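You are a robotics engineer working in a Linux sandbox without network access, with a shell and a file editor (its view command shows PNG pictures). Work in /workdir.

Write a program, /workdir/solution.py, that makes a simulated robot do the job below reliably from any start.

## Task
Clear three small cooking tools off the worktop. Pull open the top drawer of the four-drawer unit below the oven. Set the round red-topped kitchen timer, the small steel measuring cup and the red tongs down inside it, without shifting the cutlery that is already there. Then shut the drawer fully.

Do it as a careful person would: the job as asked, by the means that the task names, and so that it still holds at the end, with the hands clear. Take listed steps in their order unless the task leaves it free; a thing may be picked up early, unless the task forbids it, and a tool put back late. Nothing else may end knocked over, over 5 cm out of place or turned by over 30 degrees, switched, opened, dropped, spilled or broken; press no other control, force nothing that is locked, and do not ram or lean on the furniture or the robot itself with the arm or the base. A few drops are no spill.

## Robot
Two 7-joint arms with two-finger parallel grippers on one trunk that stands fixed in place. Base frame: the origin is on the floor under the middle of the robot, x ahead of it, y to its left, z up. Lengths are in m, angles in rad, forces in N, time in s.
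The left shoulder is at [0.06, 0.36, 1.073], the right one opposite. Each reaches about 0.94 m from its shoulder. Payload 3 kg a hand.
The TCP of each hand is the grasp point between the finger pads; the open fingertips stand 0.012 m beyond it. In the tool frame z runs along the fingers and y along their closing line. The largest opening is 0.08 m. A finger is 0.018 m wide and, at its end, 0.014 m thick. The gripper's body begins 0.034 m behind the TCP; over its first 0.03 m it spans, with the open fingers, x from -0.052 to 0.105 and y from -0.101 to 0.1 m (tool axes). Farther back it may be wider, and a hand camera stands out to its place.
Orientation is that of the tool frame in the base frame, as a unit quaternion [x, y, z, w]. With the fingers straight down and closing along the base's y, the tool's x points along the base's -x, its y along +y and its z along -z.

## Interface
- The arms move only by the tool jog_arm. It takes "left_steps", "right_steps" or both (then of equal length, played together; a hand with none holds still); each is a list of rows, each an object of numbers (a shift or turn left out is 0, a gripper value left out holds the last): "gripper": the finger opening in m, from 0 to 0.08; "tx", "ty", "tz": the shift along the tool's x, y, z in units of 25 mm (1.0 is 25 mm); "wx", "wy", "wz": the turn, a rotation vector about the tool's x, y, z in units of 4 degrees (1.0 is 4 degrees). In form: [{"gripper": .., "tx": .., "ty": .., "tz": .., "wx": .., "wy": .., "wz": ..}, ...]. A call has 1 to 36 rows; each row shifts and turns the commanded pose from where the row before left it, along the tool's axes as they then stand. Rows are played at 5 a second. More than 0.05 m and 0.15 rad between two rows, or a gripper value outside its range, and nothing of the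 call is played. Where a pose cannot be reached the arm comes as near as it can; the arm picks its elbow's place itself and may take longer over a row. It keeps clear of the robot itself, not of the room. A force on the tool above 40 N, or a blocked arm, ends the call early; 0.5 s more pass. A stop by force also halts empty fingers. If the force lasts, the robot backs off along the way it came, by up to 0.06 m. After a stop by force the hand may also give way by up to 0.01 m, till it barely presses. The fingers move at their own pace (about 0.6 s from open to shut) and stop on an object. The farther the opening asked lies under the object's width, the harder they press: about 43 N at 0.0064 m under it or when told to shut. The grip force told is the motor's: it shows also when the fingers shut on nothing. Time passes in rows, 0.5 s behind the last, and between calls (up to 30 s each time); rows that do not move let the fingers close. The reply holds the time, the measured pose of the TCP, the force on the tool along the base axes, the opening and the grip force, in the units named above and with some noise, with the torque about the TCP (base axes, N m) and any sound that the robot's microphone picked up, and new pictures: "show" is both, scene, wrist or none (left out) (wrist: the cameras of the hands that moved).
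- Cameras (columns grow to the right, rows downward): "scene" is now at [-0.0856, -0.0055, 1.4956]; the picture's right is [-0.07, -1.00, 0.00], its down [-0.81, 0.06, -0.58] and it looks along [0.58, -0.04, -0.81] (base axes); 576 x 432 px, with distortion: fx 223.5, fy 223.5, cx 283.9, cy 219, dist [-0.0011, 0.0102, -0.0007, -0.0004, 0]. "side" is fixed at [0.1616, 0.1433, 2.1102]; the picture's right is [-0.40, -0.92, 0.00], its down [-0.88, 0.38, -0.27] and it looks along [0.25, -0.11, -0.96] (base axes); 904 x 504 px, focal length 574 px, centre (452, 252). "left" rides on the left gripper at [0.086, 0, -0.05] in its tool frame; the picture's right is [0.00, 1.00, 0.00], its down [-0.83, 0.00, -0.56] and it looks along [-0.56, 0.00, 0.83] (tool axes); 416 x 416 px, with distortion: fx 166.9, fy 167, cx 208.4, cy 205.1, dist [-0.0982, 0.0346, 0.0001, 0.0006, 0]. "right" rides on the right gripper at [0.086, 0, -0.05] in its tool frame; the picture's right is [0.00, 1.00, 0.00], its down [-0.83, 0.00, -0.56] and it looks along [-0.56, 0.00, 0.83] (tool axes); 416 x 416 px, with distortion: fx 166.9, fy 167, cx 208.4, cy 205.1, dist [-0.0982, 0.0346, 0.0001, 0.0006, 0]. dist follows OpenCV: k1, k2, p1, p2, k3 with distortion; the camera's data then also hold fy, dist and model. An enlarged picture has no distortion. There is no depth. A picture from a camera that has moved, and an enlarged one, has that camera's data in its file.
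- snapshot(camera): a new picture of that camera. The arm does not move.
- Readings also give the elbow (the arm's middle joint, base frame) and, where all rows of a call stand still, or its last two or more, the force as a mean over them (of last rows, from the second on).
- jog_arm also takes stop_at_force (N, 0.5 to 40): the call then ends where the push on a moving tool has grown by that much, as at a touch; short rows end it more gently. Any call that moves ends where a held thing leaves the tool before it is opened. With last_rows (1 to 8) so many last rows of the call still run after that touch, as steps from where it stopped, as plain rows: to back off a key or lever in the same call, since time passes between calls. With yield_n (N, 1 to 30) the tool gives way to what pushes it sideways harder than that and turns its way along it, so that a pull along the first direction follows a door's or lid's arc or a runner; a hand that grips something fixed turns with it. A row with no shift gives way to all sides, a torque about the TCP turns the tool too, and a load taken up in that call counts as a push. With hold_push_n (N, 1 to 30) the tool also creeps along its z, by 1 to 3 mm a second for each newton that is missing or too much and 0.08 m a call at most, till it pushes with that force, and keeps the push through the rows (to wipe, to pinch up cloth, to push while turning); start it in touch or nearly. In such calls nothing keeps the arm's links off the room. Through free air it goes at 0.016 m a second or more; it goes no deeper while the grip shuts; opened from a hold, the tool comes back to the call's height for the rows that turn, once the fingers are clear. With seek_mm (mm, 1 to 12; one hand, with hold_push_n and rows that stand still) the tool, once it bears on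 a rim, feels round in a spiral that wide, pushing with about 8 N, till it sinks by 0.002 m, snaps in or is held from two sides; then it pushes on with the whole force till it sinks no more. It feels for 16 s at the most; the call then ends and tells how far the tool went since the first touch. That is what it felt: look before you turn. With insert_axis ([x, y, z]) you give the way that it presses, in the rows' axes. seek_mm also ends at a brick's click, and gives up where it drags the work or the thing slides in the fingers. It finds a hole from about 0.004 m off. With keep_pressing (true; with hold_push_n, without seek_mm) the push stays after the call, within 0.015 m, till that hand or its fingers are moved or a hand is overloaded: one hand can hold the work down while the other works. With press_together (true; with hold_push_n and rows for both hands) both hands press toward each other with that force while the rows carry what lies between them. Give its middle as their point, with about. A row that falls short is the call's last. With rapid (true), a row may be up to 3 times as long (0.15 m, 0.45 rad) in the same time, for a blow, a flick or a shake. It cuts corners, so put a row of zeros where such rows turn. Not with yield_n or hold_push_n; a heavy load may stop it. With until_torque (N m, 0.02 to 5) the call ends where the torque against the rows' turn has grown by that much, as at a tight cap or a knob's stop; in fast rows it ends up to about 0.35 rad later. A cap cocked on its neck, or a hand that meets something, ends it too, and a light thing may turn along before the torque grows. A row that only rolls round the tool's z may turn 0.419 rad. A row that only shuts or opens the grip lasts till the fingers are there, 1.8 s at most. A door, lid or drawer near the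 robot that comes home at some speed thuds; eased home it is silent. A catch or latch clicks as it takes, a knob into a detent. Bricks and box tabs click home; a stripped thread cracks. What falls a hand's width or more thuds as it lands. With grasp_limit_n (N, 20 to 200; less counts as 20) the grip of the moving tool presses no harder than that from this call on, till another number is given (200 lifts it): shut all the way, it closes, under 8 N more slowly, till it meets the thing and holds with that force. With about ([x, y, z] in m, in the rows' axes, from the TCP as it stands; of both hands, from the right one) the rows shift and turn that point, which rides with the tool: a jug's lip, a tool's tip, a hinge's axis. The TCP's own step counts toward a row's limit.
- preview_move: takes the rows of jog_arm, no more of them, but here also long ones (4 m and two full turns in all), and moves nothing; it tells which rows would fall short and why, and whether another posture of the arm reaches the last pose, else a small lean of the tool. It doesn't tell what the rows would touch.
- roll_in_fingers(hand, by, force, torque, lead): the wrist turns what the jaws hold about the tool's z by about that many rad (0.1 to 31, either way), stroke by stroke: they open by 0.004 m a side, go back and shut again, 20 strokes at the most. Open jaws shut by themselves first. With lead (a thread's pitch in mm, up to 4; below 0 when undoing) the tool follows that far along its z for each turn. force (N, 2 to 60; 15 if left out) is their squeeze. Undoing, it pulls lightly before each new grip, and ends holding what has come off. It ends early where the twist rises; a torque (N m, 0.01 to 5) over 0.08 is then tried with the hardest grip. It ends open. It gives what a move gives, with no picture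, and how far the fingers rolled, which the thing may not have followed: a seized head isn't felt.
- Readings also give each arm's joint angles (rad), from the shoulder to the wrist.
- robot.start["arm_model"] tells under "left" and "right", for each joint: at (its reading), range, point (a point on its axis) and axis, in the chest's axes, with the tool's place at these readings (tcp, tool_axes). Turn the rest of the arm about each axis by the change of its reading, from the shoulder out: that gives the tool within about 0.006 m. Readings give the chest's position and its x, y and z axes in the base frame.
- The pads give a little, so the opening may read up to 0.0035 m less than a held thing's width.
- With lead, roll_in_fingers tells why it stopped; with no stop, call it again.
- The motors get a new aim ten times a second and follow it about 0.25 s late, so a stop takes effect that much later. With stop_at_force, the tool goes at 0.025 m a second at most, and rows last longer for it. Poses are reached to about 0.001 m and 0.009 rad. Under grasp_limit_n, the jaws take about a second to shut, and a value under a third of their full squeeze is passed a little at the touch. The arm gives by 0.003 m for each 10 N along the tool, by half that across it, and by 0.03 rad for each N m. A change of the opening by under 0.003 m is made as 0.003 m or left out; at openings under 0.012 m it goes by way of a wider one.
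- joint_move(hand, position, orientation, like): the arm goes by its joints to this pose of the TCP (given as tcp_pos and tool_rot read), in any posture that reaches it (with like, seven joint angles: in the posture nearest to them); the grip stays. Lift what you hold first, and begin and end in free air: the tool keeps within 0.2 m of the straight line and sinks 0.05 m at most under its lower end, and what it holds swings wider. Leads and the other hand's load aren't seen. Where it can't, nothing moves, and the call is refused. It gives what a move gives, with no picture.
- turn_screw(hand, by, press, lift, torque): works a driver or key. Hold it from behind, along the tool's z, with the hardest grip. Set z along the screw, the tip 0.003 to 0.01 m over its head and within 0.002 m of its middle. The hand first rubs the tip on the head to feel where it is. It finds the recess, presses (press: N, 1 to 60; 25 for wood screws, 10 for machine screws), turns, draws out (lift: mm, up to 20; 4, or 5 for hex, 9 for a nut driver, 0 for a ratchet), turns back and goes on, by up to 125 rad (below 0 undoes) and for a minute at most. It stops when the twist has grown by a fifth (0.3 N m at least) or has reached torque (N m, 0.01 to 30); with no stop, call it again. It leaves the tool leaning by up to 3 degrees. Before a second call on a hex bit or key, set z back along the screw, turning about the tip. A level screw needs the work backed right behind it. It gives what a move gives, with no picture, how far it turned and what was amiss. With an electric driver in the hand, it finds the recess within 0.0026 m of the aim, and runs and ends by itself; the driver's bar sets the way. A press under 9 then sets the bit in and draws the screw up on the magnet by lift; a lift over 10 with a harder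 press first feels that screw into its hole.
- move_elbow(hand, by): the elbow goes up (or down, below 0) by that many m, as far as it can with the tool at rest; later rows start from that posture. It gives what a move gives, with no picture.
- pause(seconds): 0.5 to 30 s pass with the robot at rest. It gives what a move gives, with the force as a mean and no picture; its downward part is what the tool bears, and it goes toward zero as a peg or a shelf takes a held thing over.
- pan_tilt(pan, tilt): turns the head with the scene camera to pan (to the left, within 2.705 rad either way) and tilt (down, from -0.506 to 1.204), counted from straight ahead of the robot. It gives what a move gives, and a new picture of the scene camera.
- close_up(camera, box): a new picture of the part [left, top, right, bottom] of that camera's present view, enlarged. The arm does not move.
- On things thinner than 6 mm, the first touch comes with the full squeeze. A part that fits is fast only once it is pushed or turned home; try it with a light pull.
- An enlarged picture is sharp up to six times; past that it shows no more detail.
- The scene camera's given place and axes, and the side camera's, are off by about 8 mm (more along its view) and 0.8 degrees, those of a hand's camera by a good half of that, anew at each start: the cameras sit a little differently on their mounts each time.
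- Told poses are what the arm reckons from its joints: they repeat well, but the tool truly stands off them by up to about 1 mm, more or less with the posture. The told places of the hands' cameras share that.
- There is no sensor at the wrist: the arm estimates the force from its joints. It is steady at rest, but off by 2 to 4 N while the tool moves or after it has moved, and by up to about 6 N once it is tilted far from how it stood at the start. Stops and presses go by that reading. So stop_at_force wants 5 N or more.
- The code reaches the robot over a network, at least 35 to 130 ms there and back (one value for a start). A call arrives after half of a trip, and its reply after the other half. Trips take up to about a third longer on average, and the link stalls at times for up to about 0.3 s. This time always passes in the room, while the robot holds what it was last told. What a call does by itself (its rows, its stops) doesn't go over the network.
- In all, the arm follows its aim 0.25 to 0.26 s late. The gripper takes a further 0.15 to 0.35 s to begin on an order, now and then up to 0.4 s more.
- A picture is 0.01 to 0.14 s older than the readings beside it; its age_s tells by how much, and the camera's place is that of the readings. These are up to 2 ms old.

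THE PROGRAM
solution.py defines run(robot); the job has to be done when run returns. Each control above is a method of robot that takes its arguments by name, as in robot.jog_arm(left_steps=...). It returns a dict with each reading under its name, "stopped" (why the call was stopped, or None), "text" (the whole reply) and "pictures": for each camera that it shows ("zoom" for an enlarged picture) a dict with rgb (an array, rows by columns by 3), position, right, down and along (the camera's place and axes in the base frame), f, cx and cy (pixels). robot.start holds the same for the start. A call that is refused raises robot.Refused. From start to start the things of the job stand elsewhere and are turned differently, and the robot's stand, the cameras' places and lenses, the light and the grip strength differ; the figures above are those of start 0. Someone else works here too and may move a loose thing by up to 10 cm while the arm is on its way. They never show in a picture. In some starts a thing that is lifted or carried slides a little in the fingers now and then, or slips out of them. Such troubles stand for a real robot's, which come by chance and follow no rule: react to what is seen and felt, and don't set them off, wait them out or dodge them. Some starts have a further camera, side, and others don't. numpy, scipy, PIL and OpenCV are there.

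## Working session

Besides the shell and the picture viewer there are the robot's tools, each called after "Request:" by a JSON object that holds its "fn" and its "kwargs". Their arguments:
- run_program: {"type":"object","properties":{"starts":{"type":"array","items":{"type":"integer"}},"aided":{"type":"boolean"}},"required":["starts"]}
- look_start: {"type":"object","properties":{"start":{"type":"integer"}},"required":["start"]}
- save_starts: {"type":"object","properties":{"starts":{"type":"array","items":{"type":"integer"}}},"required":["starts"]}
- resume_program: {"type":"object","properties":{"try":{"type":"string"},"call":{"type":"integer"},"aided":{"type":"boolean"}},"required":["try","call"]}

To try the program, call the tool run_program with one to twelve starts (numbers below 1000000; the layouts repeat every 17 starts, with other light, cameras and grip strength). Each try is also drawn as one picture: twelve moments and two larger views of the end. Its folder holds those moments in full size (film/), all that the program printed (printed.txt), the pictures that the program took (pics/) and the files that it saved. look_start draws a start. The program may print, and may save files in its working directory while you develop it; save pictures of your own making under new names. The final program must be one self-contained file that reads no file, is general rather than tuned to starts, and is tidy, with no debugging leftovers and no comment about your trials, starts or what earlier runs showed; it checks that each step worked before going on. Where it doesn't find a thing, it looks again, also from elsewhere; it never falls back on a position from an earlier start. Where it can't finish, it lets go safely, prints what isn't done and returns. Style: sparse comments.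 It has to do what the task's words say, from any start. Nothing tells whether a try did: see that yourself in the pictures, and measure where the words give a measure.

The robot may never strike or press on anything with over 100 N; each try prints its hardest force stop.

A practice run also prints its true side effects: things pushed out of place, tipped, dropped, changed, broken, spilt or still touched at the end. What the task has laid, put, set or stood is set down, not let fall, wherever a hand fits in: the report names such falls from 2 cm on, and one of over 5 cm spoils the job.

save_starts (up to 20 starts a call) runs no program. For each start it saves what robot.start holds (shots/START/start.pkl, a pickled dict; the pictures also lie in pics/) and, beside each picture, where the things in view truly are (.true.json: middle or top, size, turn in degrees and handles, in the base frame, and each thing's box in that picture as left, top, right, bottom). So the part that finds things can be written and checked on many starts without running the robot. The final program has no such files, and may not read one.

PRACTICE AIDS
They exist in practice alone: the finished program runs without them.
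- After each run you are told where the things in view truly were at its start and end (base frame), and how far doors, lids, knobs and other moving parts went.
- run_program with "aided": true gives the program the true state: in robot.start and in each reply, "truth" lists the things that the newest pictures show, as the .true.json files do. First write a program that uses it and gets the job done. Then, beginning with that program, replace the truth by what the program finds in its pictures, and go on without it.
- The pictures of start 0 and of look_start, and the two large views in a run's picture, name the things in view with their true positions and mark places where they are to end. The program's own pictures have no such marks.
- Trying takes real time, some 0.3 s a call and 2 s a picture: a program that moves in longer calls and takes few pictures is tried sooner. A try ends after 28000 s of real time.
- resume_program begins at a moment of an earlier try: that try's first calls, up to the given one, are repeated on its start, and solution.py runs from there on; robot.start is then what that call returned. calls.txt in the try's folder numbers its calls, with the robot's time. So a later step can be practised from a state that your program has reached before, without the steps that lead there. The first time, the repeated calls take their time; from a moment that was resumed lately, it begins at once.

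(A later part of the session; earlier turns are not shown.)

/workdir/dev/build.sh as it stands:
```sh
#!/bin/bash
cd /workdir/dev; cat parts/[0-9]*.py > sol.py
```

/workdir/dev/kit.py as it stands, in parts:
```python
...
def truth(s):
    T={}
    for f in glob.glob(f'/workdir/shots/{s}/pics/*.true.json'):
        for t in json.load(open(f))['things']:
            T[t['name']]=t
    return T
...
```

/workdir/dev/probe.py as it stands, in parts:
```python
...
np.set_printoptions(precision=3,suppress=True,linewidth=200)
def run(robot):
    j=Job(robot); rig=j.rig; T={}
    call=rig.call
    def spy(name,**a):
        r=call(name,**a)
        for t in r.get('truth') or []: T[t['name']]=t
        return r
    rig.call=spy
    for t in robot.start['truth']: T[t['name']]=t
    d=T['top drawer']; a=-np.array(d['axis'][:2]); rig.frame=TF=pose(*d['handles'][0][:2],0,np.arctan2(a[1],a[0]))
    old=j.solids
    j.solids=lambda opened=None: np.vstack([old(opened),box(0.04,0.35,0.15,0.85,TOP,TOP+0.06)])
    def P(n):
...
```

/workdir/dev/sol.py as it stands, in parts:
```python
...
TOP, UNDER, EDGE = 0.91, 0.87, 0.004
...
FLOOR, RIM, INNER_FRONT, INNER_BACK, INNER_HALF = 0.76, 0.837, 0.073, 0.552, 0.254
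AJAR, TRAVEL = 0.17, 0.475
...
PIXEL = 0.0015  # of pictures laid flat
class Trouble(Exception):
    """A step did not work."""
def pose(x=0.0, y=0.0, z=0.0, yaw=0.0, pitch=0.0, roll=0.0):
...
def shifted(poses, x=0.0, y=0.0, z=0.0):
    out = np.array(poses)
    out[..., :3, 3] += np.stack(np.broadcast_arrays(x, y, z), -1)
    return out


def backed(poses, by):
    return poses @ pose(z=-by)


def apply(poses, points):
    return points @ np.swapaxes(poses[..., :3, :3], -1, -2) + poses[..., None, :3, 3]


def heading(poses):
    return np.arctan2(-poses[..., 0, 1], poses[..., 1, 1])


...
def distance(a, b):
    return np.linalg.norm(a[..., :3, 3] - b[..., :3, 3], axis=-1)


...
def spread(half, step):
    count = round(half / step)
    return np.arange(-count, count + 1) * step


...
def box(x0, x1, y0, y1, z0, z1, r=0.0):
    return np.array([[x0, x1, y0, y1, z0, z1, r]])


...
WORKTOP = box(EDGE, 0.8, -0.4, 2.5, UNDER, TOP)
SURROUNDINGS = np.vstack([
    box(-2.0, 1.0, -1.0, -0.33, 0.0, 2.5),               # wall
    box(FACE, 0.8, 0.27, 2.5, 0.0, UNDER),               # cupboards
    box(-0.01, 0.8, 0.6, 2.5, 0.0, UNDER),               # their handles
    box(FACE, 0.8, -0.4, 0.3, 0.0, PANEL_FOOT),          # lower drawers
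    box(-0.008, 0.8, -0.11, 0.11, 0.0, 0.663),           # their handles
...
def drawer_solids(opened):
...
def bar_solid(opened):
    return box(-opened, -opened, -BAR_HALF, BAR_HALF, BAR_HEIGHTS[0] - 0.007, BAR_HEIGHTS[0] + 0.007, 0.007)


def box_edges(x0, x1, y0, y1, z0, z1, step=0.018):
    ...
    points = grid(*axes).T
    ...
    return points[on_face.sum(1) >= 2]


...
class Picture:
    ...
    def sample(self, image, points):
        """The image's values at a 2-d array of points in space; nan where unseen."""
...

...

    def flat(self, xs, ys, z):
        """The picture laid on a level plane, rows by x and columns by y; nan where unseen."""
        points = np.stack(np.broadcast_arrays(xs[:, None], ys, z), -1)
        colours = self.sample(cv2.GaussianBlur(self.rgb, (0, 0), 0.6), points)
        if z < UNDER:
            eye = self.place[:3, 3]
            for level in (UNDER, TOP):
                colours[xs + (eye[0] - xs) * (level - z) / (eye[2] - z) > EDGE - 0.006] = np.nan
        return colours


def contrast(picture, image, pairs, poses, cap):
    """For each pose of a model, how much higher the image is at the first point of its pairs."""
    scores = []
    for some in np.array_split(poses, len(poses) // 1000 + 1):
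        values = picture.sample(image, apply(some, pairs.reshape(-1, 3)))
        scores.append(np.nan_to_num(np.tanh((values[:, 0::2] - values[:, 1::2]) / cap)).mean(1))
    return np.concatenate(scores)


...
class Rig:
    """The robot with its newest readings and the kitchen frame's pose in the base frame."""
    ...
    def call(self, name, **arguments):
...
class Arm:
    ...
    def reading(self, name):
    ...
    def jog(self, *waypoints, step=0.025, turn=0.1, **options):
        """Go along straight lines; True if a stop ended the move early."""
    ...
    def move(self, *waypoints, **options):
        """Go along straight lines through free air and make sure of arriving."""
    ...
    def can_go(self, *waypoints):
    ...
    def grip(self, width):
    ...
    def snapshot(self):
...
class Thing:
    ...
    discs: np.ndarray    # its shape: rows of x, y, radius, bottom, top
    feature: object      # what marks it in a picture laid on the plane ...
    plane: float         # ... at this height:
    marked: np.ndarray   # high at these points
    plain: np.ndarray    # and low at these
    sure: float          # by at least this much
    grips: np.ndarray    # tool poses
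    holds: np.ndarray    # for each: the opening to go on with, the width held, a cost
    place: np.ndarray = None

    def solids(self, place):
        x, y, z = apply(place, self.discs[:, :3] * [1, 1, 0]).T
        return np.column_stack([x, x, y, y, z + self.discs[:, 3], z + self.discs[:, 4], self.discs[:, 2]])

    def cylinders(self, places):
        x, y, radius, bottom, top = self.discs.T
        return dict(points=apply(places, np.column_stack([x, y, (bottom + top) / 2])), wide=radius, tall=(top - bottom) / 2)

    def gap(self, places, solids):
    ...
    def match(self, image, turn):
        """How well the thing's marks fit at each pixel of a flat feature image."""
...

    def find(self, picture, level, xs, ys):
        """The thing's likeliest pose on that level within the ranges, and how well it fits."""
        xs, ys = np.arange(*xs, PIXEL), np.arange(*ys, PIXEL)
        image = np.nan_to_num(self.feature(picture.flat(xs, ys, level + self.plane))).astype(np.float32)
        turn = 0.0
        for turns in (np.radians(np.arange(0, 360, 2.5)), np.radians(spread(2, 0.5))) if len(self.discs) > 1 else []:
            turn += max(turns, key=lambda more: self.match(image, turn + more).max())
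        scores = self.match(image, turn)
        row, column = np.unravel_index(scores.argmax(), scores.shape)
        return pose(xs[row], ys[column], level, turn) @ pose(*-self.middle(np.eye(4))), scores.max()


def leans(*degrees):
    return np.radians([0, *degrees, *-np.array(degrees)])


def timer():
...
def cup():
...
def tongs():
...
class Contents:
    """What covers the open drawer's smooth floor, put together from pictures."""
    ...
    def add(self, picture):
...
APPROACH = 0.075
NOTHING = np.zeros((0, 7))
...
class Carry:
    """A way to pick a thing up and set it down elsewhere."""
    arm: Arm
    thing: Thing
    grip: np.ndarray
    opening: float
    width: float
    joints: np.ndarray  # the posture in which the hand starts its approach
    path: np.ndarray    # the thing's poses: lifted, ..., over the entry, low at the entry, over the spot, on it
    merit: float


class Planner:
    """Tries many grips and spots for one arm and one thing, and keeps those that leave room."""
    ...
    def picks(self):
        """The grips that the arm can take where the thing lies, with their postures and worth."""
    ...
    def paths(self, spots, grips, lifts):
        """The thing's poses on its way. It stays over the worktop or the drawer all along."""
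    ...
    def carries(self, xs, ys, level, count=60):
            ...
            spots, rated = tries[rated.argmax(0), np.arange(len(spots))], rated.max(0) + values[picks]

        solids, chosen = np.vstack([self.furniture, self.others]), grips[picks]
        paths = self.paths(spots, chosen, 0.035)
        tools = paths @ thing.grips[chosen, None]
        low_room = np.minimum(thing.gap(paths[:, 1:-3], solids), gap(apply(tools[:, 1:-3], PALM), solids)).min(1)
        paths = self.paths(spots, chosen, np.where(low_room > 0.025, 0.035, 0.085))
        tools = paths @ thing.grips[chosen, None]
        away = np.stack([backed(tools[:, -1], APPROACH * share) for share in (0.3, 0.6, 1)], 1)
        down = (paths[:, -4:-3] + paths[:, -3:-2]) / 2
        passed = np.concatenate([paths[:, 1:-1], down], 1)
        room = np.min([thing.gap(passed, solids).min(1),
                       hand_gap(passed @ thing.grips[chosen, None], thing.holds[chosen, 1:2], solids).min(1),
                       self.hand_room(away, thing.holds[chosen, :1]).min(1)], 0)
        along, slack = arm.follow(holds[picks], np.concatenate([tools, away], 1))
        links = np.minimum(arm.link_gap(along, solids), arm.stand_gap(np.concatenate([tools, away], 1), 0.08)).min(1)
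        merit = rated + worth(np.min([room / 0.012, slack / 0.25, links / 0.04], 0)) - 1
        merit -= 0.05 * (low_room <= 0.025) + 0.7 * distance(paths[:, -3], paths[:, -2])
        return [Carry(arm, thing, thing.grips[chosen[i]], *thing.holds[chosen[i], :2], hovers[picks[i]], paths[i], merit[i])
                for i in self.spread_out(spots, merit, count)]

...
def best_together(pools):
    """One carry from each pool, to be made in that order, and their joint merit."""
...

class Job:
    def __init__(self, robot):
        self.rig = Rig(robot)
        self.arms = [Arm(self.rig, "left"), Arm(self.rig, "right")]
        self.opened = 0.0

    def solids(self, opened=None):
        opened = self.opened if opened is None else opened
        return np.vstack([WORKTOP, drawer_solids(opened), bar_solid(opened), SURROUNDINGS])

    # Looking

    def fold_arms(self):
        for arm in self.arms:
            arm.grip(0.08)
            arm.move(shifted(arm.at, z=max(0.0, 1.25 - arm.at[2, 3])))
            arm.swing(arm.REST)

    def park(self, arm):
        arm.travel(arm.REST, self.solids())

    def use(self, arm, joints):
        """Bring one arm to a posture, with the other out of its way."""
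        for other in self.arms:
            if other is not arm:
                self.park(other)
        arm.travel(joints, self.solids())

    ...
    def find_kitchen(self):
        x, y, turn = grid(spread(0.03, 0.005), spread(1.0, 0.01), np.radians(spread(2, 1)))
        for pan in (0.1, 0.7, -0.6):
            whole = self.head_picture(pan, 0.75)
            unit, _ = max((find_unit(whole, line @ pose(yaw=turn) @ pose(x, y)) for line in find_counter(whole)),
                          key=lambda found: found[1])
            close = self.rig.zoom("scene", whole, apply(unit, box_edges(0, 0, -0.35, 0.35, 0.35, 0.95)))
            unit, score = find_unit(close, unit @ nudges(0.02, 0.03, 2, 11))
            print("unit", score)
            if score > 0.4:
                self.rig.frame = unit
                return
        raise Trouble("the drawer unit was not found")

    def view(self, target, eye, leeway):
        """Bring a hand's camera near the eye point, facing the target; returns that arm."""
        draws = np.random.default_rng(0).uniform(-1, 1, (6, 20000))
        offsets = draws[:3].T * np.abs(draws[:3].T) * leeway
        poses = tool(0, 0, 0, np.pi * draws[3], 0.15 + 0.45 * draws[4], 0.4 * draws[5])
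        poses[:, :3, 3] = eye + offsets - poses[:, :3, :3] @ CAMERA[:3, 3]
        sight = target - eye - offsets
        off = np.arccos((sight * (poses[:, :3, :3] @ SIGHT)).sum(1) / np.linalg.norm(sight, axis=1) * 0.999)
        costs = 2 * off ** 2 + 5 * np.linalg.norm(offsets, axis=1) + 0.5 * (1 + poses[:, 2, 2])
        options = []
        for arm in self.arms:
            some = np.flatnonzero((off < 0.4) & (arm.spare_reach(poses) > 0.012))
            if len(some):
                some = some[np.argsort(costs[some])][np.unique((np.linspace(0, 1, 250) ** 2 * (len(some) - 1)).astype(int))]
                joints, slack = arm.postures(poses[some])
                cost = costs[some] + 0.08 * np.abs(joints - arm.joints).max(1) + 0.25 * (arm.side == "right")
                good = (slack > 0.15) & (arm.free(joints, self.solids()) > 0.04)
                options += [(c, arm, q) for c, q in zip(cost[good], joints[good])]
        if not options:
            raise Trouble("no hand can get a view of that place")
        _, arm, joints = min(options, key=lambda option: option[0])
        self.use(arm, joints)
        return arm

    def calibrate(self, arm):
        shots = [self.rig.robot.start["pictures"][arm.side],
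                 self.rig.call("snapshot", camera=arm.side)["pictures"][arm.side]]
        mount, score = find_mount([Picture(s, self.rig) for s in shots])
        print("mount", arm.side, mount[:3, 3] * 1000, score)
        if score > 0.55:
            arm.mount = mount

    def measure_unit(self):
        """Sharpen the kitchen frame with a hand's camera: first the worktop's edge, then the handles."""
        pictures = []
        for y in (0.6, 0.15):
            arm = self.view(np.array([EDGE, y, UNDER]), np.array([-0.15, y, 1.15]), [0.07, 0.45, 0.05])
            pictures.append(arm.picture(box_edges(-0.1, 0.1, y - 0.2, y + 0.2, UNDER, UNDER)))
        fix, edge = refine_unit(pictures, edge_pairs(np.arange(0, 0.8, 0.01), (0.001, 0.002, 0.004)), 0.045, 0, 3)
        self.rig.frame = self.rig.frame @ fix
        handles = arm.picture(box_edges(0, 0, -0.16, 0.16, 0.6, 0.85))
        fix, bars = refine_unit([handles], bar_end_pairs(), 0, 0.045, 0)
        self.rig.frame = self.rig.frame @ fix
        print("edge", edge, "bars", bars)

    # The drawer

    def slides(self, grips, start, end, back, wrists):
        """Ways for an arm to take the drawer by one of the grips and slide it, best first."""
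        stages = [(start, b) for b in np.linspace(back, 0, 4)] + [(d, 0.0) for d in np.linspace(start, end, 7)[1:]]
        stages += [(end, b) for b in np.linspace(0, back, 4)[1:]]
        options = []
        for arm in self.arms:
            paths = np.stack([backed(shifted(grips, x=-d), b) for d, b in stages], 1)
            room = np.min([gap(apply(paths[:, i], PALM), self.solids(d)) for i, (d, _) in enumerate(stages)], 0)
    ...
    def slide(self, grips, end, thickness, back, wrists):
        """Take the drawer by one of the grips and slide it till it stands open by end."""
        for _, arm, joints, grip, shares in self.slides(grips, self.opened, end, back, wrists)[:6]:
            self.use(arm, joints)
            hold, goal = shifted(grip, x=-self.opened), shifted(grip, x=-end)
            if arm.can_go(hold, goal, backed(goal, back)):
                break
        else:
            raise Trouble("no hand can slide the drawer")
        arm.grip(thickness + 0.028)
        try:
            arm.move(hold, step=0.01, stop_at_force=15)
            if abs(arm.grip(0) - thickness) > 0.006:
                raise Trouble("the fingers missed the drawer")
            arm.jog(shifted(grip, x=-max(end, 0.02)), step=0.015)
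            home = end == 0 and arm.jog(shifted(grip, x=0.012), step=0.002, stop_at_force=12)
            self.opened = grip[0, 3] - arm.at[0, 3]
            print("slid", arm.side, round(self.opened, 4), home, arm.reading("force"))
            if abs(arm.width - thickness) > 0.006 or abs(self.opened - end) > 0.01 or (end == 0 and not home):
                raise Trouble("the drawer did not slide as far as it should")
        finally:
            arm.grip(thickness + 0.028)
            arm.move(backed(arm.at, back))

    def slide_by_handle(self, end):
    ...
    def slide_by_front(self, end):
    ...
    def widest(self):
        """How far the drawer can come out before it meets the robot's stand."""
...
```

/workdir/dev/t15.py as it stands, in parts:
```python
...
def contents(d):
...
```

View /workdir/dev/m1.png

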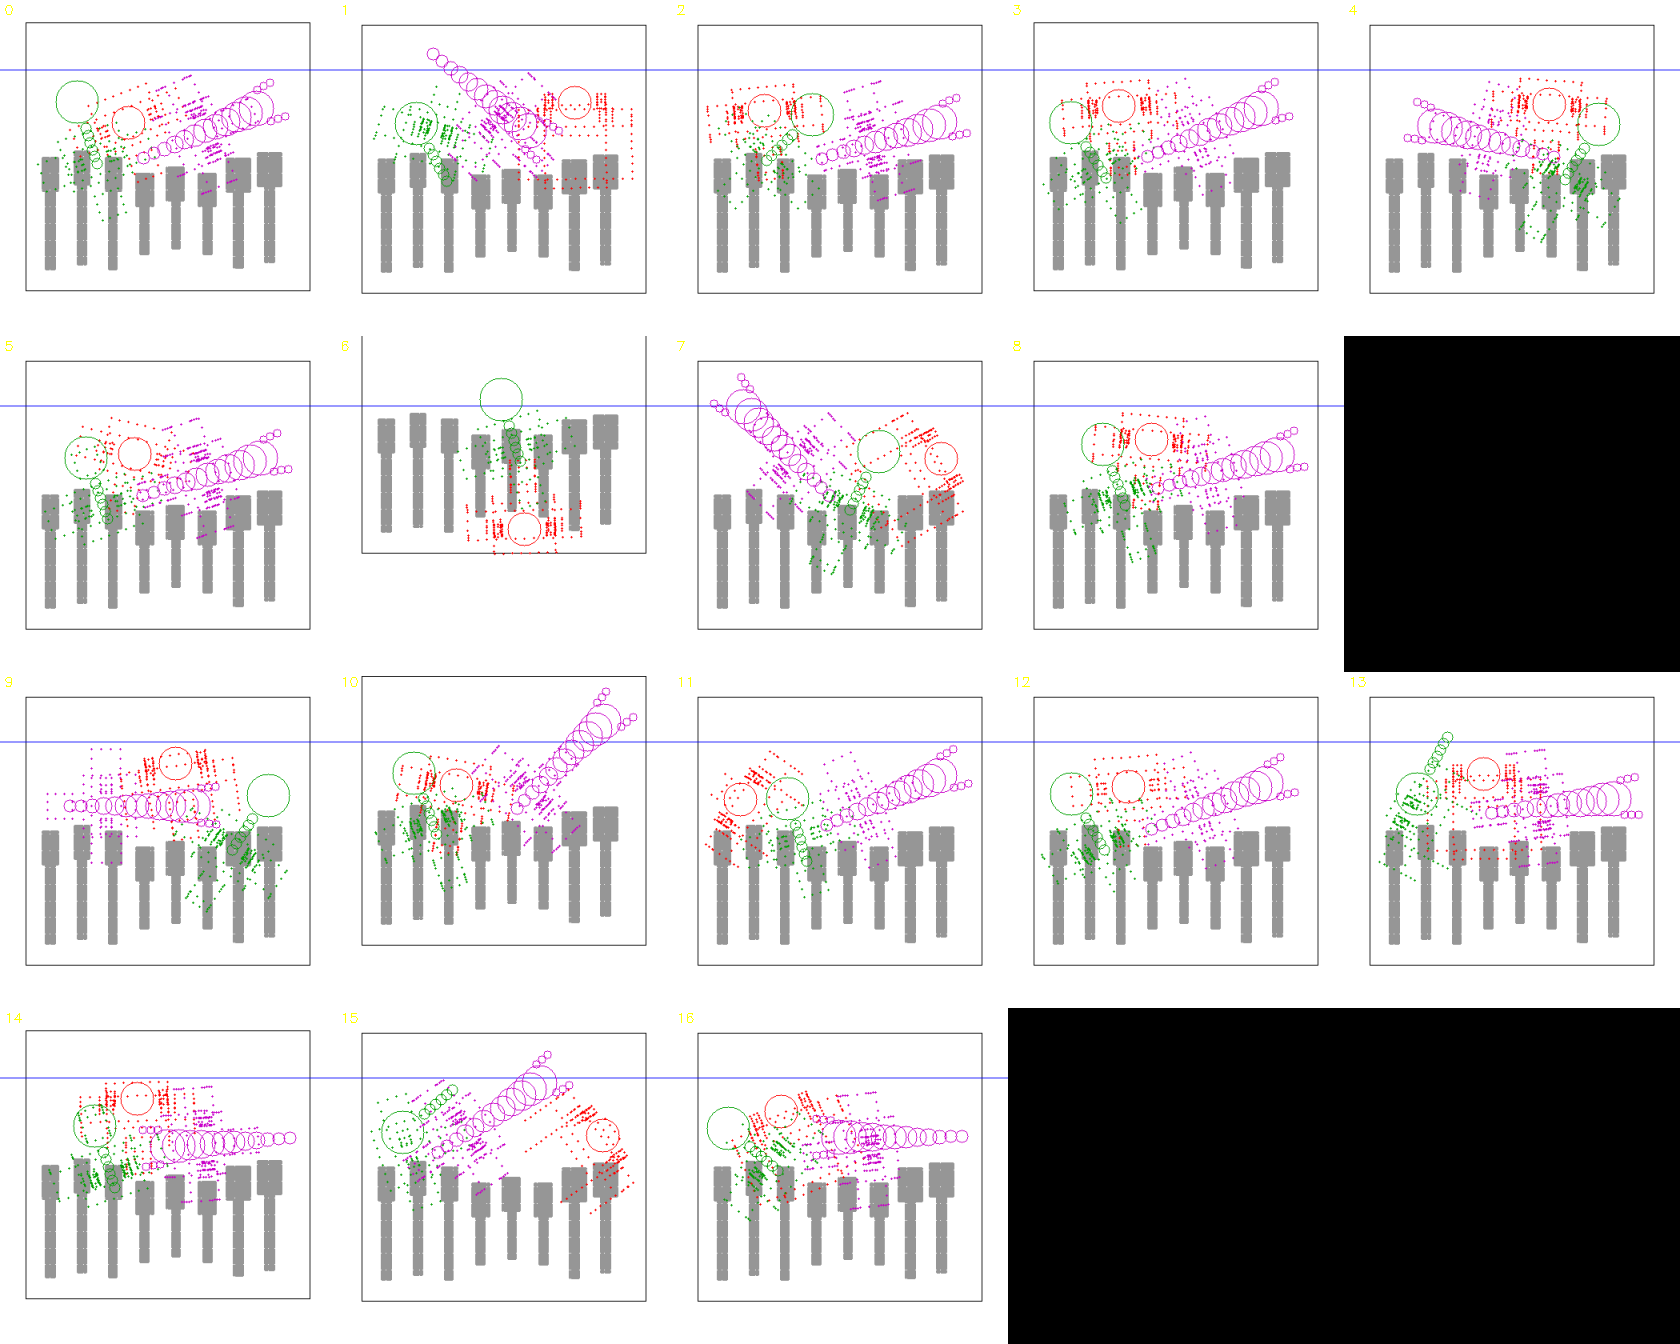

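```bash
cd /workdir/dev; python3 - <<'E'
s=open('parts/4_things.py').read()
a=s.index('    def find(self'); b=s.index('def leans')
s=s[:a]+'''    def features(self, picture, centre, half):
        xs, ys = (at + spread(half, PIXEL) for at in centre[:2])
        return xs, ys, np.nan_to_num(self.feature(picture.flat(xs, ys, centre[2] + self.plane))).astype(np.float32)

    def seen(self, picture, place):
        """The share of the thing's marks that the picture would show."""
        marks = apply(place, np.pad(self.marked, ((0, 0), (0, 1)), constant_values=self.plane))
        return np.isfinite(picture.colours(marks[None])[..., 0]).mean()

    def find(self, picture, centre, half):
        """The thing's pose in a level square round the centre, or None."""
        xs, ys, image = self.features(picture, centre, half)
        turn = 0.0
        for turns in (np.radians(np.arange(0, 360, 2.5)), np.radians(spread(2, 0.5))) if len(self.discs) > 1 else []:
            turn += max(turns, key=lambda more: self.match(image, turn + more).max())
        scores = self.match(image, turn)
        row, column = np.unravel_index(scores.argmax(), scores.shape)
        place = pose(xs[row], ys[column], centre[2], turn) @ pose(*-self.middle(np.eye(4)))
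        seen = self.seen(picture, place)
        print("  find", self.name, place[:3, 3].round(3), round(float(scores.max()), 2), round(seen, 2))
        return place if seen > 0.75 and scores.max() > self.sure * seen else None

    def shows(self, picture):
        """Whether the picture bears out that the thing still lies at its place."""
        xs, _, image = self.features(picture, self.middle(self.place), 0.18)
        middle = slice(len(xs) // 2 - 4, len(xs) // 2 + 5)
        fit = self.match(image, heading(self.place))[middle, middle].max()
        print("  shows", self.name, round(float(fit), 2), round(self.seen(picture, self.place), 2))
        return fit > 0.6 * self.sure * self.seen(picture, self.place)


'''+s[b:]
s=s.replace("    place: np.ndarray = None\n","    place: np.ndarray = None\n    stored: bool = False\n")
open('parts/4_things.py','w').write(s)

s=open('parts/2_vision.py').read()
a=s.index('    def flat(self'); b=s.index('def contrast')
s=s[:a]+'''    def colours(self, points):
        """The colours at a 2-d array of points; nan where unseen or hidden by the worktop."""
        colours = self.sample(cv2.GaussianBlur(self.rgb, (0, 0), 0.6), points)
        x, z, eye = points[..., 0], points[..., 2], self.place[:3, 3]
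        for level in (UNDER, TOP):
            colours[(z < UNDER) & (x + (eye[0] - x) * (level - z) / (eye[2] - z) > EDGE - 0.006)] = np.nan
        return colours

    def flat(self, xs, ys, z):
        """The picture laid on a level plane, rows by x and columns by y."""
        return self.colours(np.stack(np.broadcast_arrays(xs[:, None], ys, z), -1))


'''+s[b:]
open('parts/2_vision.py','w').write(s)

s=open('parts/5_plan.py').read()
s=s.replace('''        away = np.stack([backed(tools[:, -1], APPROACH * share) for share in (0.3, 0.6, 1)], 1)
''','''        away = [backed(tools[:, -1], APPROACH * share) for share in (0.3, 0.6, 1)]
        away = np.stack([*away, shifted(away[-1], z=np.maximum(0.97 - away[-1][:, 2, 3], 0))], 1)
''')
s=s.replace("hovers[picks[i]], paths[i], merit[i])","hovers[picks[i]], paths[i],\n                      away[i], merit[i])")
s=s.replace("    merit: float\n","    away: np.ndarray    # the empty hand's poses after that\n    merit: float\n")
open('parts/5_plan.py','w').write(s)

s=open('parts/6_job.py').read()
a=s.index('class Job:'); b=s.index('    # Looking')
s=s[:a]+'''class Job:
    def __init__(self, robot):
        self.rig = Rig(robot)
        self.arms = [Arm(self.rig, "left"), Arm(self.rig, "right")]
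        self.things = [timer(), cup(), tongs()]
        self.opened = 0.0
        self.contents = None

    def furniture(self, opened):
        return np.vstack([WORKTOP, drawer_solids(opened), bar_solid(opened), SURROUNDINGS])

    def solids(self, opened=None):
        """What an arm has to keep clear of on its way."""
        opened = self.opened if opened is None else opened
        loose = [box(0.03, 0.4, 0.1, 0.9, TOP, TOP + 0.06) if thing.place is None else thing.solids(thing.place)
                 for thing in self.things if not thing.stored]
        inside = box(INNER_FRONT + 0.01 - opened, 0.1, -INNER_HALF, INNER_HALF, FLOOR, FLOOR + 0.06)
        return np.vstack([self.furniture(opened), inside, *loose])

'''+s[b:]
s=s.replace('''    # The drawer
''','''    def look(self, target, half, height, ahead=0.0):
        """An enlarged picture of the square round the target, from above it."""
        eye = target + [-ahead, 0, height]
        if target[2] < UNDER:
            eye[0] = min(eye[0], -0.12)
        arm = self.view(target, eye, [0.25 if target[2] > UNDER else 0.08, 0.3, 0.04])
        return arm.picture(target + box_edges(-half, half, -half, half, 0, 0))

    def search(self, things):
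        """Look over the worktop, and into the drawer if it is open, till the things are found."""
        spots = [(0.15, y, TOP) for y in (0.3, 0.62)] + [(-0.14, y, FLOOR) for y in (0.12, -0.12) if self.opened > AJAR]
        spots += [(0.2, 0.46, TOP), (0.15, 0.05, TOP), (0.15, 0.85, TOP), (0.3, 0.3, TOP), (0.05, 0.65, TOP)]
        for spot in np.array(spots):
            picture = self.look(spot, 0.26, 0.36, 0.04)
            for thing in things:
                place = thing.find(picture, spot, 0.3)
                thing.place = thing.place if place is None else place
                things = [other for other in things if other is not thing or place is None]
            if not things:
                return
        raise Trouble(f"{' and '.join(thing.name for thing in things)} could not be found")

    def locate(self, thing):
        """Find a thing from close by, where it was last seen or else anywhere."""
        for attempt in range(3):
            if attempt or thing.place is None:
                self.search([thing])
            middle = thing.middle(thing.place)
            picture = self.look(middle, 0.18, 0.25 + 0.03 * attempt)
            place = thing.find(picture, middle, 0.24)
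            if place is not None:
                thing.place = place
                return picture
        raise Trouble(f"{thing.name} could not be made out")

    def survey_drawer(self):
        self.contents = Contents(self.opened)
        targets = [np.array([min(0.31 - self.opened, -0.06), y, FLOOR]) for y in (0.12, -0.12)]
        for attempt in range(5):
            if attempt >= len(targets):
                unseen = self.contents.unseen()
                if len(unseen) < 600:
                    break
                targets.append(unseen[np.linalg.norm(unseen - np.median(unseen, 0), axis=1).argmin()])
            x, y, _ = targets[attempt]
            arm = self.view(targets[attempt], np.array([min(x, -0.17), y, 1.13]), [0.06, 0.3, 0.04])
            self.contents.add(arm.picture(box_edges(INNER_FRONT - self.opened, 0.1, y - 0.14, y + 0.14, FLOOR, FLOOR)))
            print("  unseen", len(self.contents.unseen()))

    # Putting things away

    def carries(self, thing, present, xs, ys, level):
        others = np.vstack([NOTHING, *(other.solids(other.place) for other in present if other is not thing)])
        return [carry for arm in self.arms for carry in
                Planner(arm, thing, self.furniture(self.opened), others, self.contents).carries(xs, ys, level)]

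    def carries_in(self, thing, present):
        """Ways into the drawer: onto its bare floor or, with no room there, across the cutlery."""
        xs, ys = (INNER_FRONT - self.opened, INNER_BACK - self.opened), (-INNER_HALF, INNER_HALF)
        pool = self.carries(thing, present, xs, ys, FLOOR)
        if max((carry.merit for carry in pool), default=0) < 1.2:
            for carry in self.carries(thing, present, xs, ys, FLOOR + 0.014):
                carry.merit -= 1.2
                pool.append(carry)
        return pool

    def plan(self, thing):
        """The next carry of this thing, chosen so that the things after it still find room."""
        present = [other for other in self.things if other.place is not None]
        pools = [self.carries_in(thing, present)]
        if not pools[0]:
            raise Trouble(f"no way was found to carry {thing.name}")
        for later in [other for other in present if not other.stored and other is not thing]:
            pools += filter(None, [self.carries_in(later, [other for other in present if other.stored])])
        carries, merit = best_together(pools)
        print("  plan", [len(p) for p in pools], [(c.arm.side, round(c.merit, 2)) for c in carries], round(merit, 2))
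        return carries[0]

    def pick(self, carry):
        arm, hold = carry.arm, carry.thing.place @ carry.grip
        if arm.jog(hold, step=0.01, stop_at_force=8) and distance(arm.at, hold) > 0.006:
            raise Trouble(f"the hand met something on its way to {carry.thing.name}")
        if distance(arm.at, hold) > 0.006 or abs(arm.grip(0) - carry.width) > min(0.005, 0.7 * carry.width):
            raise Trouble(f"the fingers missed {carry.thing.name}")

    def set_down(self, carry):
        arm, tools = carry.arm, carry.path @ carry.grip
        arm.move(tools[0], step=0.012)
        arm.move(*tools[1:-3], step=0.03, turn=0.12)
        arm.move(shifted(tools[-3], z=0.025), step=0.014)
        arm.move(*tools[-3:-1], step=0.008, stop_at_force=12)
        lowest = shifted(tools[-1], z=FLOOR - 0.003 - carry.path[-1, 2, 3] if carry.path[-1, 2, 3] < UNDER else -0.003)
        if arm.jog(lowest, step=0.003, stop_at_force=6) and distance(arm.at, tools[-1]) > 0.005:
            arm.jog(lowest, step=0.002, stop_at_force=8)
        print("  down", (arm.at - tools[-1])[:3, 3].round(4), arm.width)
        if abs(arm.width - carry.width) > min(0.005, 0.7 * carry.width):
            raise Trouble(f"{carry.thing.name} slipped from the fingers")
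        arm.grip(carry.opening)
        arm.move(*carry.away[-2:], step=0.014)

    def let_go(self, arm, opening):
        arm.grip(opening)
        back = backed(arm.at, 0.04)
        arm.jog(back, shifted(back, z=max(1.02 - back[2, 3], 0)), step=0.012, stop_at_force=15)

    def stow(self, thing):
        self.locate(thing)
        carry = self.plan(thing)
        arm = carry.arm
        print("  grip", thing.name, arm.side, carry.grip[:3, 3].round(3), "lean", round(float(np.degrees(np.arcsin(carry.grip[2, 0]))), 0),
              "to", carry.path[-1, :3, 3].round(3), "lift", round(carry.path[0, 2, 3] - TOP, 3))
        self.use(arm, carry.joints)
        arm.grip(carry.opening)
        if not thing.shows(arm.snapshot()):
            raise Trouble(f"{thing.name} has been moved")
        if not arm.can_go(thing.place @ carry.grip, *carry.path @ carry.grip, carry.away[-1]):
            raise Trouble(f"the arm can't carry {thing.name} that way")
        try:
            self.pick(carry)
            self.set_down(carry)
        except Trouble:
            self.let_go(arm, carry.opening)
            raise
        thing.place = carry.path[-1]
        thing.stored = True
        if not thing.shows(self.look(thing.middle(thing.place), 0.16, 0.3, 0.08)):
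            print("NOT SHOWN")

    def do(self):
        self.fold_arms()
        self.find_kitchen()
        for arm in self.arms:
            self.calibrate(arm)
        self.measure_unit()
        self.search(self.things)
        self.slide_by_handle(AJAR)
        self.slide_by_front(self.widest())
        self.survey_drawer()
        for thing in self.things:
            for _ in range(4):
                try:
                    self.stow(thing)
                    break
                except Trouble as trouble:
                    print(f"Trying again: {trouble}.")
        self.slide_by_front(AJAR)
        self.slide_by_handle(0)
        for arm in self.arms:
            self.park(arm)

    # The drawer
''')
s=s.replace('''        options = []
        for arm in self.arms:
            some''','''        options = []
        for arm in self.arms:
            some''')
s=s.replace('''        self.use(arm, joints)
        return arm
''','''        self.use(arm, joints)
        if arm.width < 0.07:
            arm.grip(0.08)
        return arm
''')
s=s.replace('''            print("unit", score)\n''','').replace('''        print("mount", arm.side, mount[:3, 3] * 1000, score)\n''','').replace('''        print("edge", edge, "bars", bars)\n''','')
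s=s.replace('''            print("slid", arm.side, round(self.opened, 4), home, arm.reading("force"))\n''','')
s+='''

def run(robot):
    Job(robot).do()
'''
open('parts/6_job.py','w').write(s)
E
./build.sh
cat > dbg.py <<'E'
"""Runs sol.py, logging what it prints (and the truth, if aided) to log.txt; the program itself never reads the truth."""
import sys; sys.path.insert(0,'/workdir/dev')
import sol, builtins, traceback, pickle, time
from sol import *
np.set_printoptions(precision=3,suppress=True,linewidth=200)
OFF={'kitchen timer':pose(),'measuring cup':pose(-0.0435),'tongs':pose(-0.136,-0.015)}
def run(robot):
    log=open('log.txt','w'); J=[]; last={}; first={}; n=[0]
    def out(*a):
        t=J[0].rig.state['time_s'] if J else 0
        builtins.print('%5.1f #%d'%(t,n[0]),*a,file=log,flush=True)
        if a and isinstance(a[0],str) and not a[0].startswith(' '): builtins.print(*a)
    sol.print=out
    init=Job.__init__
    TF=[None]
    def watch(truth):
        d=[t for t in truth if t['name']=='top drawer']
        if d and TF[0] is None:
            d=d[0]; a=-np.array(d['axis'][:2]); TF[0]=pose(*d['handles'][0][:2],0,np.arctan2(a[1],a[0]))@pose(d['now'])
        if d and isinstance(d,list): d=d[0]
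        if TF[0] is None: return
        B=np.linalg.inv(TF[0])
        if d: last['d']=d['now']
        for t in truth:
            if t['name'] in OFF:
                c=apply(B,np.array([t['centre']]))[0]
                if c[2]<UNDER: c[0]+=last.get('d',0)
                o=last.get(t['name'])
                if o is None or np.linalg.norm(o-c)>0.004:
                    last[t['name']]=c; out('  TRUE',t['name'],c,'yaw %.0f'%(t['yaw']-np.degrees(heading(TF[0]))),'tilt',t['tilt'])
            if t['name'] in ('fork','spoon','teaspoon') and d:
                c=apply(B,np.array([t['centre']]))[0]+[last['d'],0,0]
                k=(t['name'],round((c[1]-0.21)/0.056)); o=first.setdefault(k,c)
                if np.linalg.norm(o-c)>0.003: out('  CUTLERY MOVED',k,c-o); first[k]=c
    def new(self,robot):
        init(self,robot); J.append(self); call=self.rig.call
        def spy(name,**a):
            n[0]+=1
            r=call(name,**a)
            if r.get('stopped') and 'as much as was asked' not in r['stopped']: out('  STOP',r['stopped'][:200])
            if 'sound' in r.get('text',''): out('  SOUND',[l for l in r['text'].split('\n') if 'sound' in l])
            if r.get('truth') and r.get('pictures'): watch(r['truth'])
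            return r
        self.rig.call=spy
        watch(robot.start.get('truth') or [])
    Job.__init__=new
    t=time.process_time()
    try: sol.run(robot)
    except Exception: out('CRASH',traceback.format_exc()[-700:])
    finally: Job.__init__=init
    if J and TF[0] is not None:
        E=np.linalg.inv(TF[0])@J[0].rig.frame; out('  frame error',E[:2,3]*1000,'%.2f'%np.degrees(heading(E)))
    out('  cpu %.0f'%(time.process_time()-t))
E
cd ..; cat > solution.py <<'E'
import sys; sys.path.insert(0,'/workdir/dev')
from dbg import run
E
```

```text
(no output)
```

Request:
{"fn": "run_program", "kwargs": {"starts": [0,5], "aided": true}}

```text
start 0: the program ran to its end; ended at 331 s after 166 calls; force stops 0; side effects: none; picture: runs/013_start0/film.png
truly, at the start (base frame, m): top drawer middle [0.862, -0.215, 0.779], slid to 0.0 (shut 0.0, open 0.475); kitchen timer middle [0.652, -0.01, 0.927], turned 155.0 degrees; measuring cup middle [0.697, 0.371, 0.936], turned -166.0 degrees; tongs middle [0.843, -0.012, 0.925], turned -14.0 degrees; dial middle [0.652, -0.01, 0.958], turned to 0.0 degrees (shut 0.0, open 355.0); pot holder middle [0.735, -0.335, 0.916]
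truly, at the end (base frame, m): top drawer middle [0.862, -0.215, 0.779], slid to -0.0 (shut 0.0, open 0.475); kitchen timer middle [0.997, -0.149, 0.778], turned 154.0 degrees; measuring cup middle [0.953, -0.061, 0.786], turned -159.0 degrees; tongs middle [0.983, -0.283, 0.775], turned -72.0 degrees
truly, parts that move: top drawer slides from 0 (shut) to 475 (open) mm: 0 at the start, 0 to 462.5 on the way, -0 at the end; dial turns from 0 (shut) to 355 (open) degrees: 0 at the start, 0 to 0.1 on the way, 0.1 at the end; second drawer slides from 0 (shut) to 475 (open) mm: 0 at the start, 0 to 0 on the way, 0 at the end; third drawer slides from 0 (shut) to 475 (open) mm: 0 at the start, 0 to 0 on the way, 0 at the end; oven door turns from 0 (shut) to 88 (open) degrees: 0 at the start, 0 to 0 on the way, 0 at the end; oven temperature dial turns from 0 (shut) to 250 (open) degrees: 0 at the start, 0 to 0 on the way, 0 at the end; oven mode dial turns from 0 (shut) to 120 (open) degrees: 0 at the start, 0 to 0 on the way, 0 at the end; oven timer dial turns from 0 (shut) to 270 (open) degrees: 0 at the start, 0 to 0 on the way, 0 at the end

start 5: the program ran to its end; ended at 320 s after 173 calls; force stops 0; side effects: none; picture: runs/013_start5/film.png
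truly, at the start (base frame, m): top drawer middle [0.973, 0.246, 0.779], slid to 0.0 (shut 0.0, open 0.475); kitchen timer middle [0.662, 0.363, 0.927], turned 15.0 degrees; measuring cup middle [0.502, 0.626, 0.936], turned -93.0 degrees; tongs middle [0.735, 0.46, 0.925], turned -45.0 degrees; dial middle [0.662, 0.363, 0.958], turned to 0.0 degrees (shut 0.0, open 355.0)
truly, at the end (base frame, m): top drawer middle [0.973, 0.246, 0.779], slid to 0.0 (shut 0.0, open 0.475); kitchen timer middle [1.007, 0.434, 0.778], turned 43.0 degrees; measuring cup middle [0.919, 0.433, 0.786], turned -101.0 degrees; tongs middle [1.111, 0.272, 0.775], turned -31.0 degrees
truly, parts that move: top drawer slides from 0 (shut) to 475 (open) mm: 0 at the start, 0 to 468.4 on the way, 0 at the end; dial turns from 0 (shut) to 355 (open) degrees: 0 at the start, 0 to 1.3 on the way, 0.9 at the end; oven door turns from 0 (shut) to 88 (open) degrees: 0 at the start, 0 to 0 on the way, 0 at the end; second drawer slides from 0 (shut) to 475 (open) mm: 0 at the start, 0 to 0 on the way, 0 at the end; third drawer slides from 0 (shut) to 475 (open) mm: 0 at the start, 0 to 0 on the way, 0 at the end
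Trying again: the hand met something on its way to the timer.
```

```bash
cd /workdir; cat runs/013_start0/log.txt; grep -v find runs/013_start5/log.txt
```

```text
  0.0 #0   TRUE kitchen timer [0.035 0.205 0.927] yaw 155 tilt 0
  0.0 #0   TRUE measuring cup [0.08  0.586 0.936] yaw -166 tilt 0
  0.0 #0   TRUE tongs [0.226 0.203 0.925] yaw -14 tilt 0
 30.7 #23   find the timer [0.039 0.204 0.91 ] 0.94 1.0
 30.7 #23   find the measuring cup [0.036 0.212 0.91 ] 0.27 1.0
 30.7 #23   find the tongs [0.091 0.221 0.91 ] 0.92 1.0
 37.4 #26   find the measuring cup [0.124 0.594 0.91 ] 0.66 1.0
 93.3 #56   unseen 24031
100.5 #61   unseen 83
107.4 #66   find the timer [0.037 0.207 0.91 ] 0.96 1.0
107.4 #66   plan [120, 60, 120] [('right', np.float64(1.92)), ('left', np.float64(1.98)), ('right', np.float64(1.95))] 5.85
107.4 #66   grip the timer right [0.    0.    0.032] lean 0.0 to [-0.079  0.065  0.76 ] lift 0.085
131.0 #72   shows the timer 0.93 1.0
151.9 #80   down [-0.001  0.     0.001] 0.0615
163.4 #86   TRUE kitchen timer [0.38  0.066 0.778] yaw 154 tilt 0
163.4 #87   shows the timer 0.98 1.0
167.1 #90   find the measuring cup [0.124 0.596 0.91 ] 0.7 1.0
167.1 #90   plan [18, 120] [('left', np.float64(1.93)), ('right', np.float64(1.96))] 3.89
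167.1 #90   grip the measuring cup left [0.072 0.    0.05 ] lean -15.0 to [-0.085  0.169  0.76 ] lift 0.085
181.4 #94   shows the measuring cup 0.56 0.87
204.4 #103   down [-0.  0. -0.] 0.0174
212.2 #108   TRUE measuring cup [0.336 0.154 0.786] yaw -159 tilt 0
212.2 #109   shows the measuring cup 0.38 1.0
222.8 #116   find the tongs [0.095 0.221 0.91 ] 0.93 1.0
222.8 #116   plan [120] [('right', np.float64(1.96))] 1.96
222.8 #116   grip the tongs right [0.12  0.    0.018] lean 15.0 to [-0.147  0.055  0.76 ] lift 0.035
244.8 #125   shows the tongs 0.83 1.0
265.8 #133   down [-0.     0.001  0.001] 0.0119
279.8 #140   TRUE tongs [ 0.366 -0.068  0.775] yaw -72 tilt 0
279.8 #141   shows the tongs 0.94 1.0
330.4 #166   frame error [-2.986  0.029] -0.01
330.4 #166   cpu 58
  0.0 #0   TRUE kitchen timer [0.108 0.303 0.927] yaw -30 tilt 0
  0.0 #0   TRUE measuring cup [0.181 0.602 0.936] yaw -138 tilt 0
  0.0 #0   TRUE tongs [0.228 0.32  0.925] yaw -90 tilt 0
 96.2 #57   unseen 19598
104.3 #63   unseen 133
108.3 #67   plan [60, 60, 60] [('left', np.float64(1.98)), ('left', np.float64(1.98)), ('left', np.float64(1.96))] 5.92
108.3 #67   grip the timer left [0.    0.    0.035] lean -15.0 to [-0.065  0.053  0.76 ] lift 0.035
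122.2 #72   shows the timer 0.65 1.0
128.1 #76 Trying again: the hand met something on its way to the timer.
132.1 #79   TRUE kitchen timer [0.148 0.368 0.927] yaw -34 tilt 0
132.1 #80   plan [60, 60, 60] [('left', np.float64(1.98)), ('left', np.float64(1.94)), ('left', np.float64(1.96))] 5.82
132.1 #80   grip the timer left [0.    0.    0.035] lean -15.0 to [-0.068  0.11   0.76 ] lift 0.035
143.9 #84   shows the timer 0.57 1.0
162.2 #92   down [ 0.    -0.001 -0.   ] 0.0615
168.7 #96   TRUE kitchen timer [0.402 0.11  0.778] yaw -2 tilt 0
168.7 #97   shows the timer 0.98 1.0
173.9 #101   plan [60, 60] [('left', np.float64(1.82)), ('left', np.float64(1.99))] 3.81
173.9 #101   grip the measuring cup left [0.072 0.    0.05 ] lean 45.0 to [-0.094  0.193  0.76 ] lift 0.085
188.2 #106   shows the measuring cup 0.64 1.0
211.1 #115   down [ 0.    -0.001  0.001] 0.0182
220.5 #121   TRUE measuring cup [0.34  0.17  0.786] yaw -146 tilt 0
220.5 #122   shows the measuring cup 0.26 1.0
224.3 #126   plan [60] [('left', np.float64(1.99))] 1.99
224.3 #126   grip the tongs left [0.09  0.    0.018] lean 0.0 to [-0.158  0.047  0.76 ] lift 0.035
233.7 #130   shows the tongs 0.76 1.0
253.8 #138   down [-0. -0.  0.] 0.013
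264.2 #144   TRUE tongs [ 0.361 -0.078  0.775] yaw -76 tilt 0
264.2 #145   shows the tongs 0.36 1.0
320.1 #173   frame error [-2.152 -0.161] -0.04
320.1 #173   cpu 53
```

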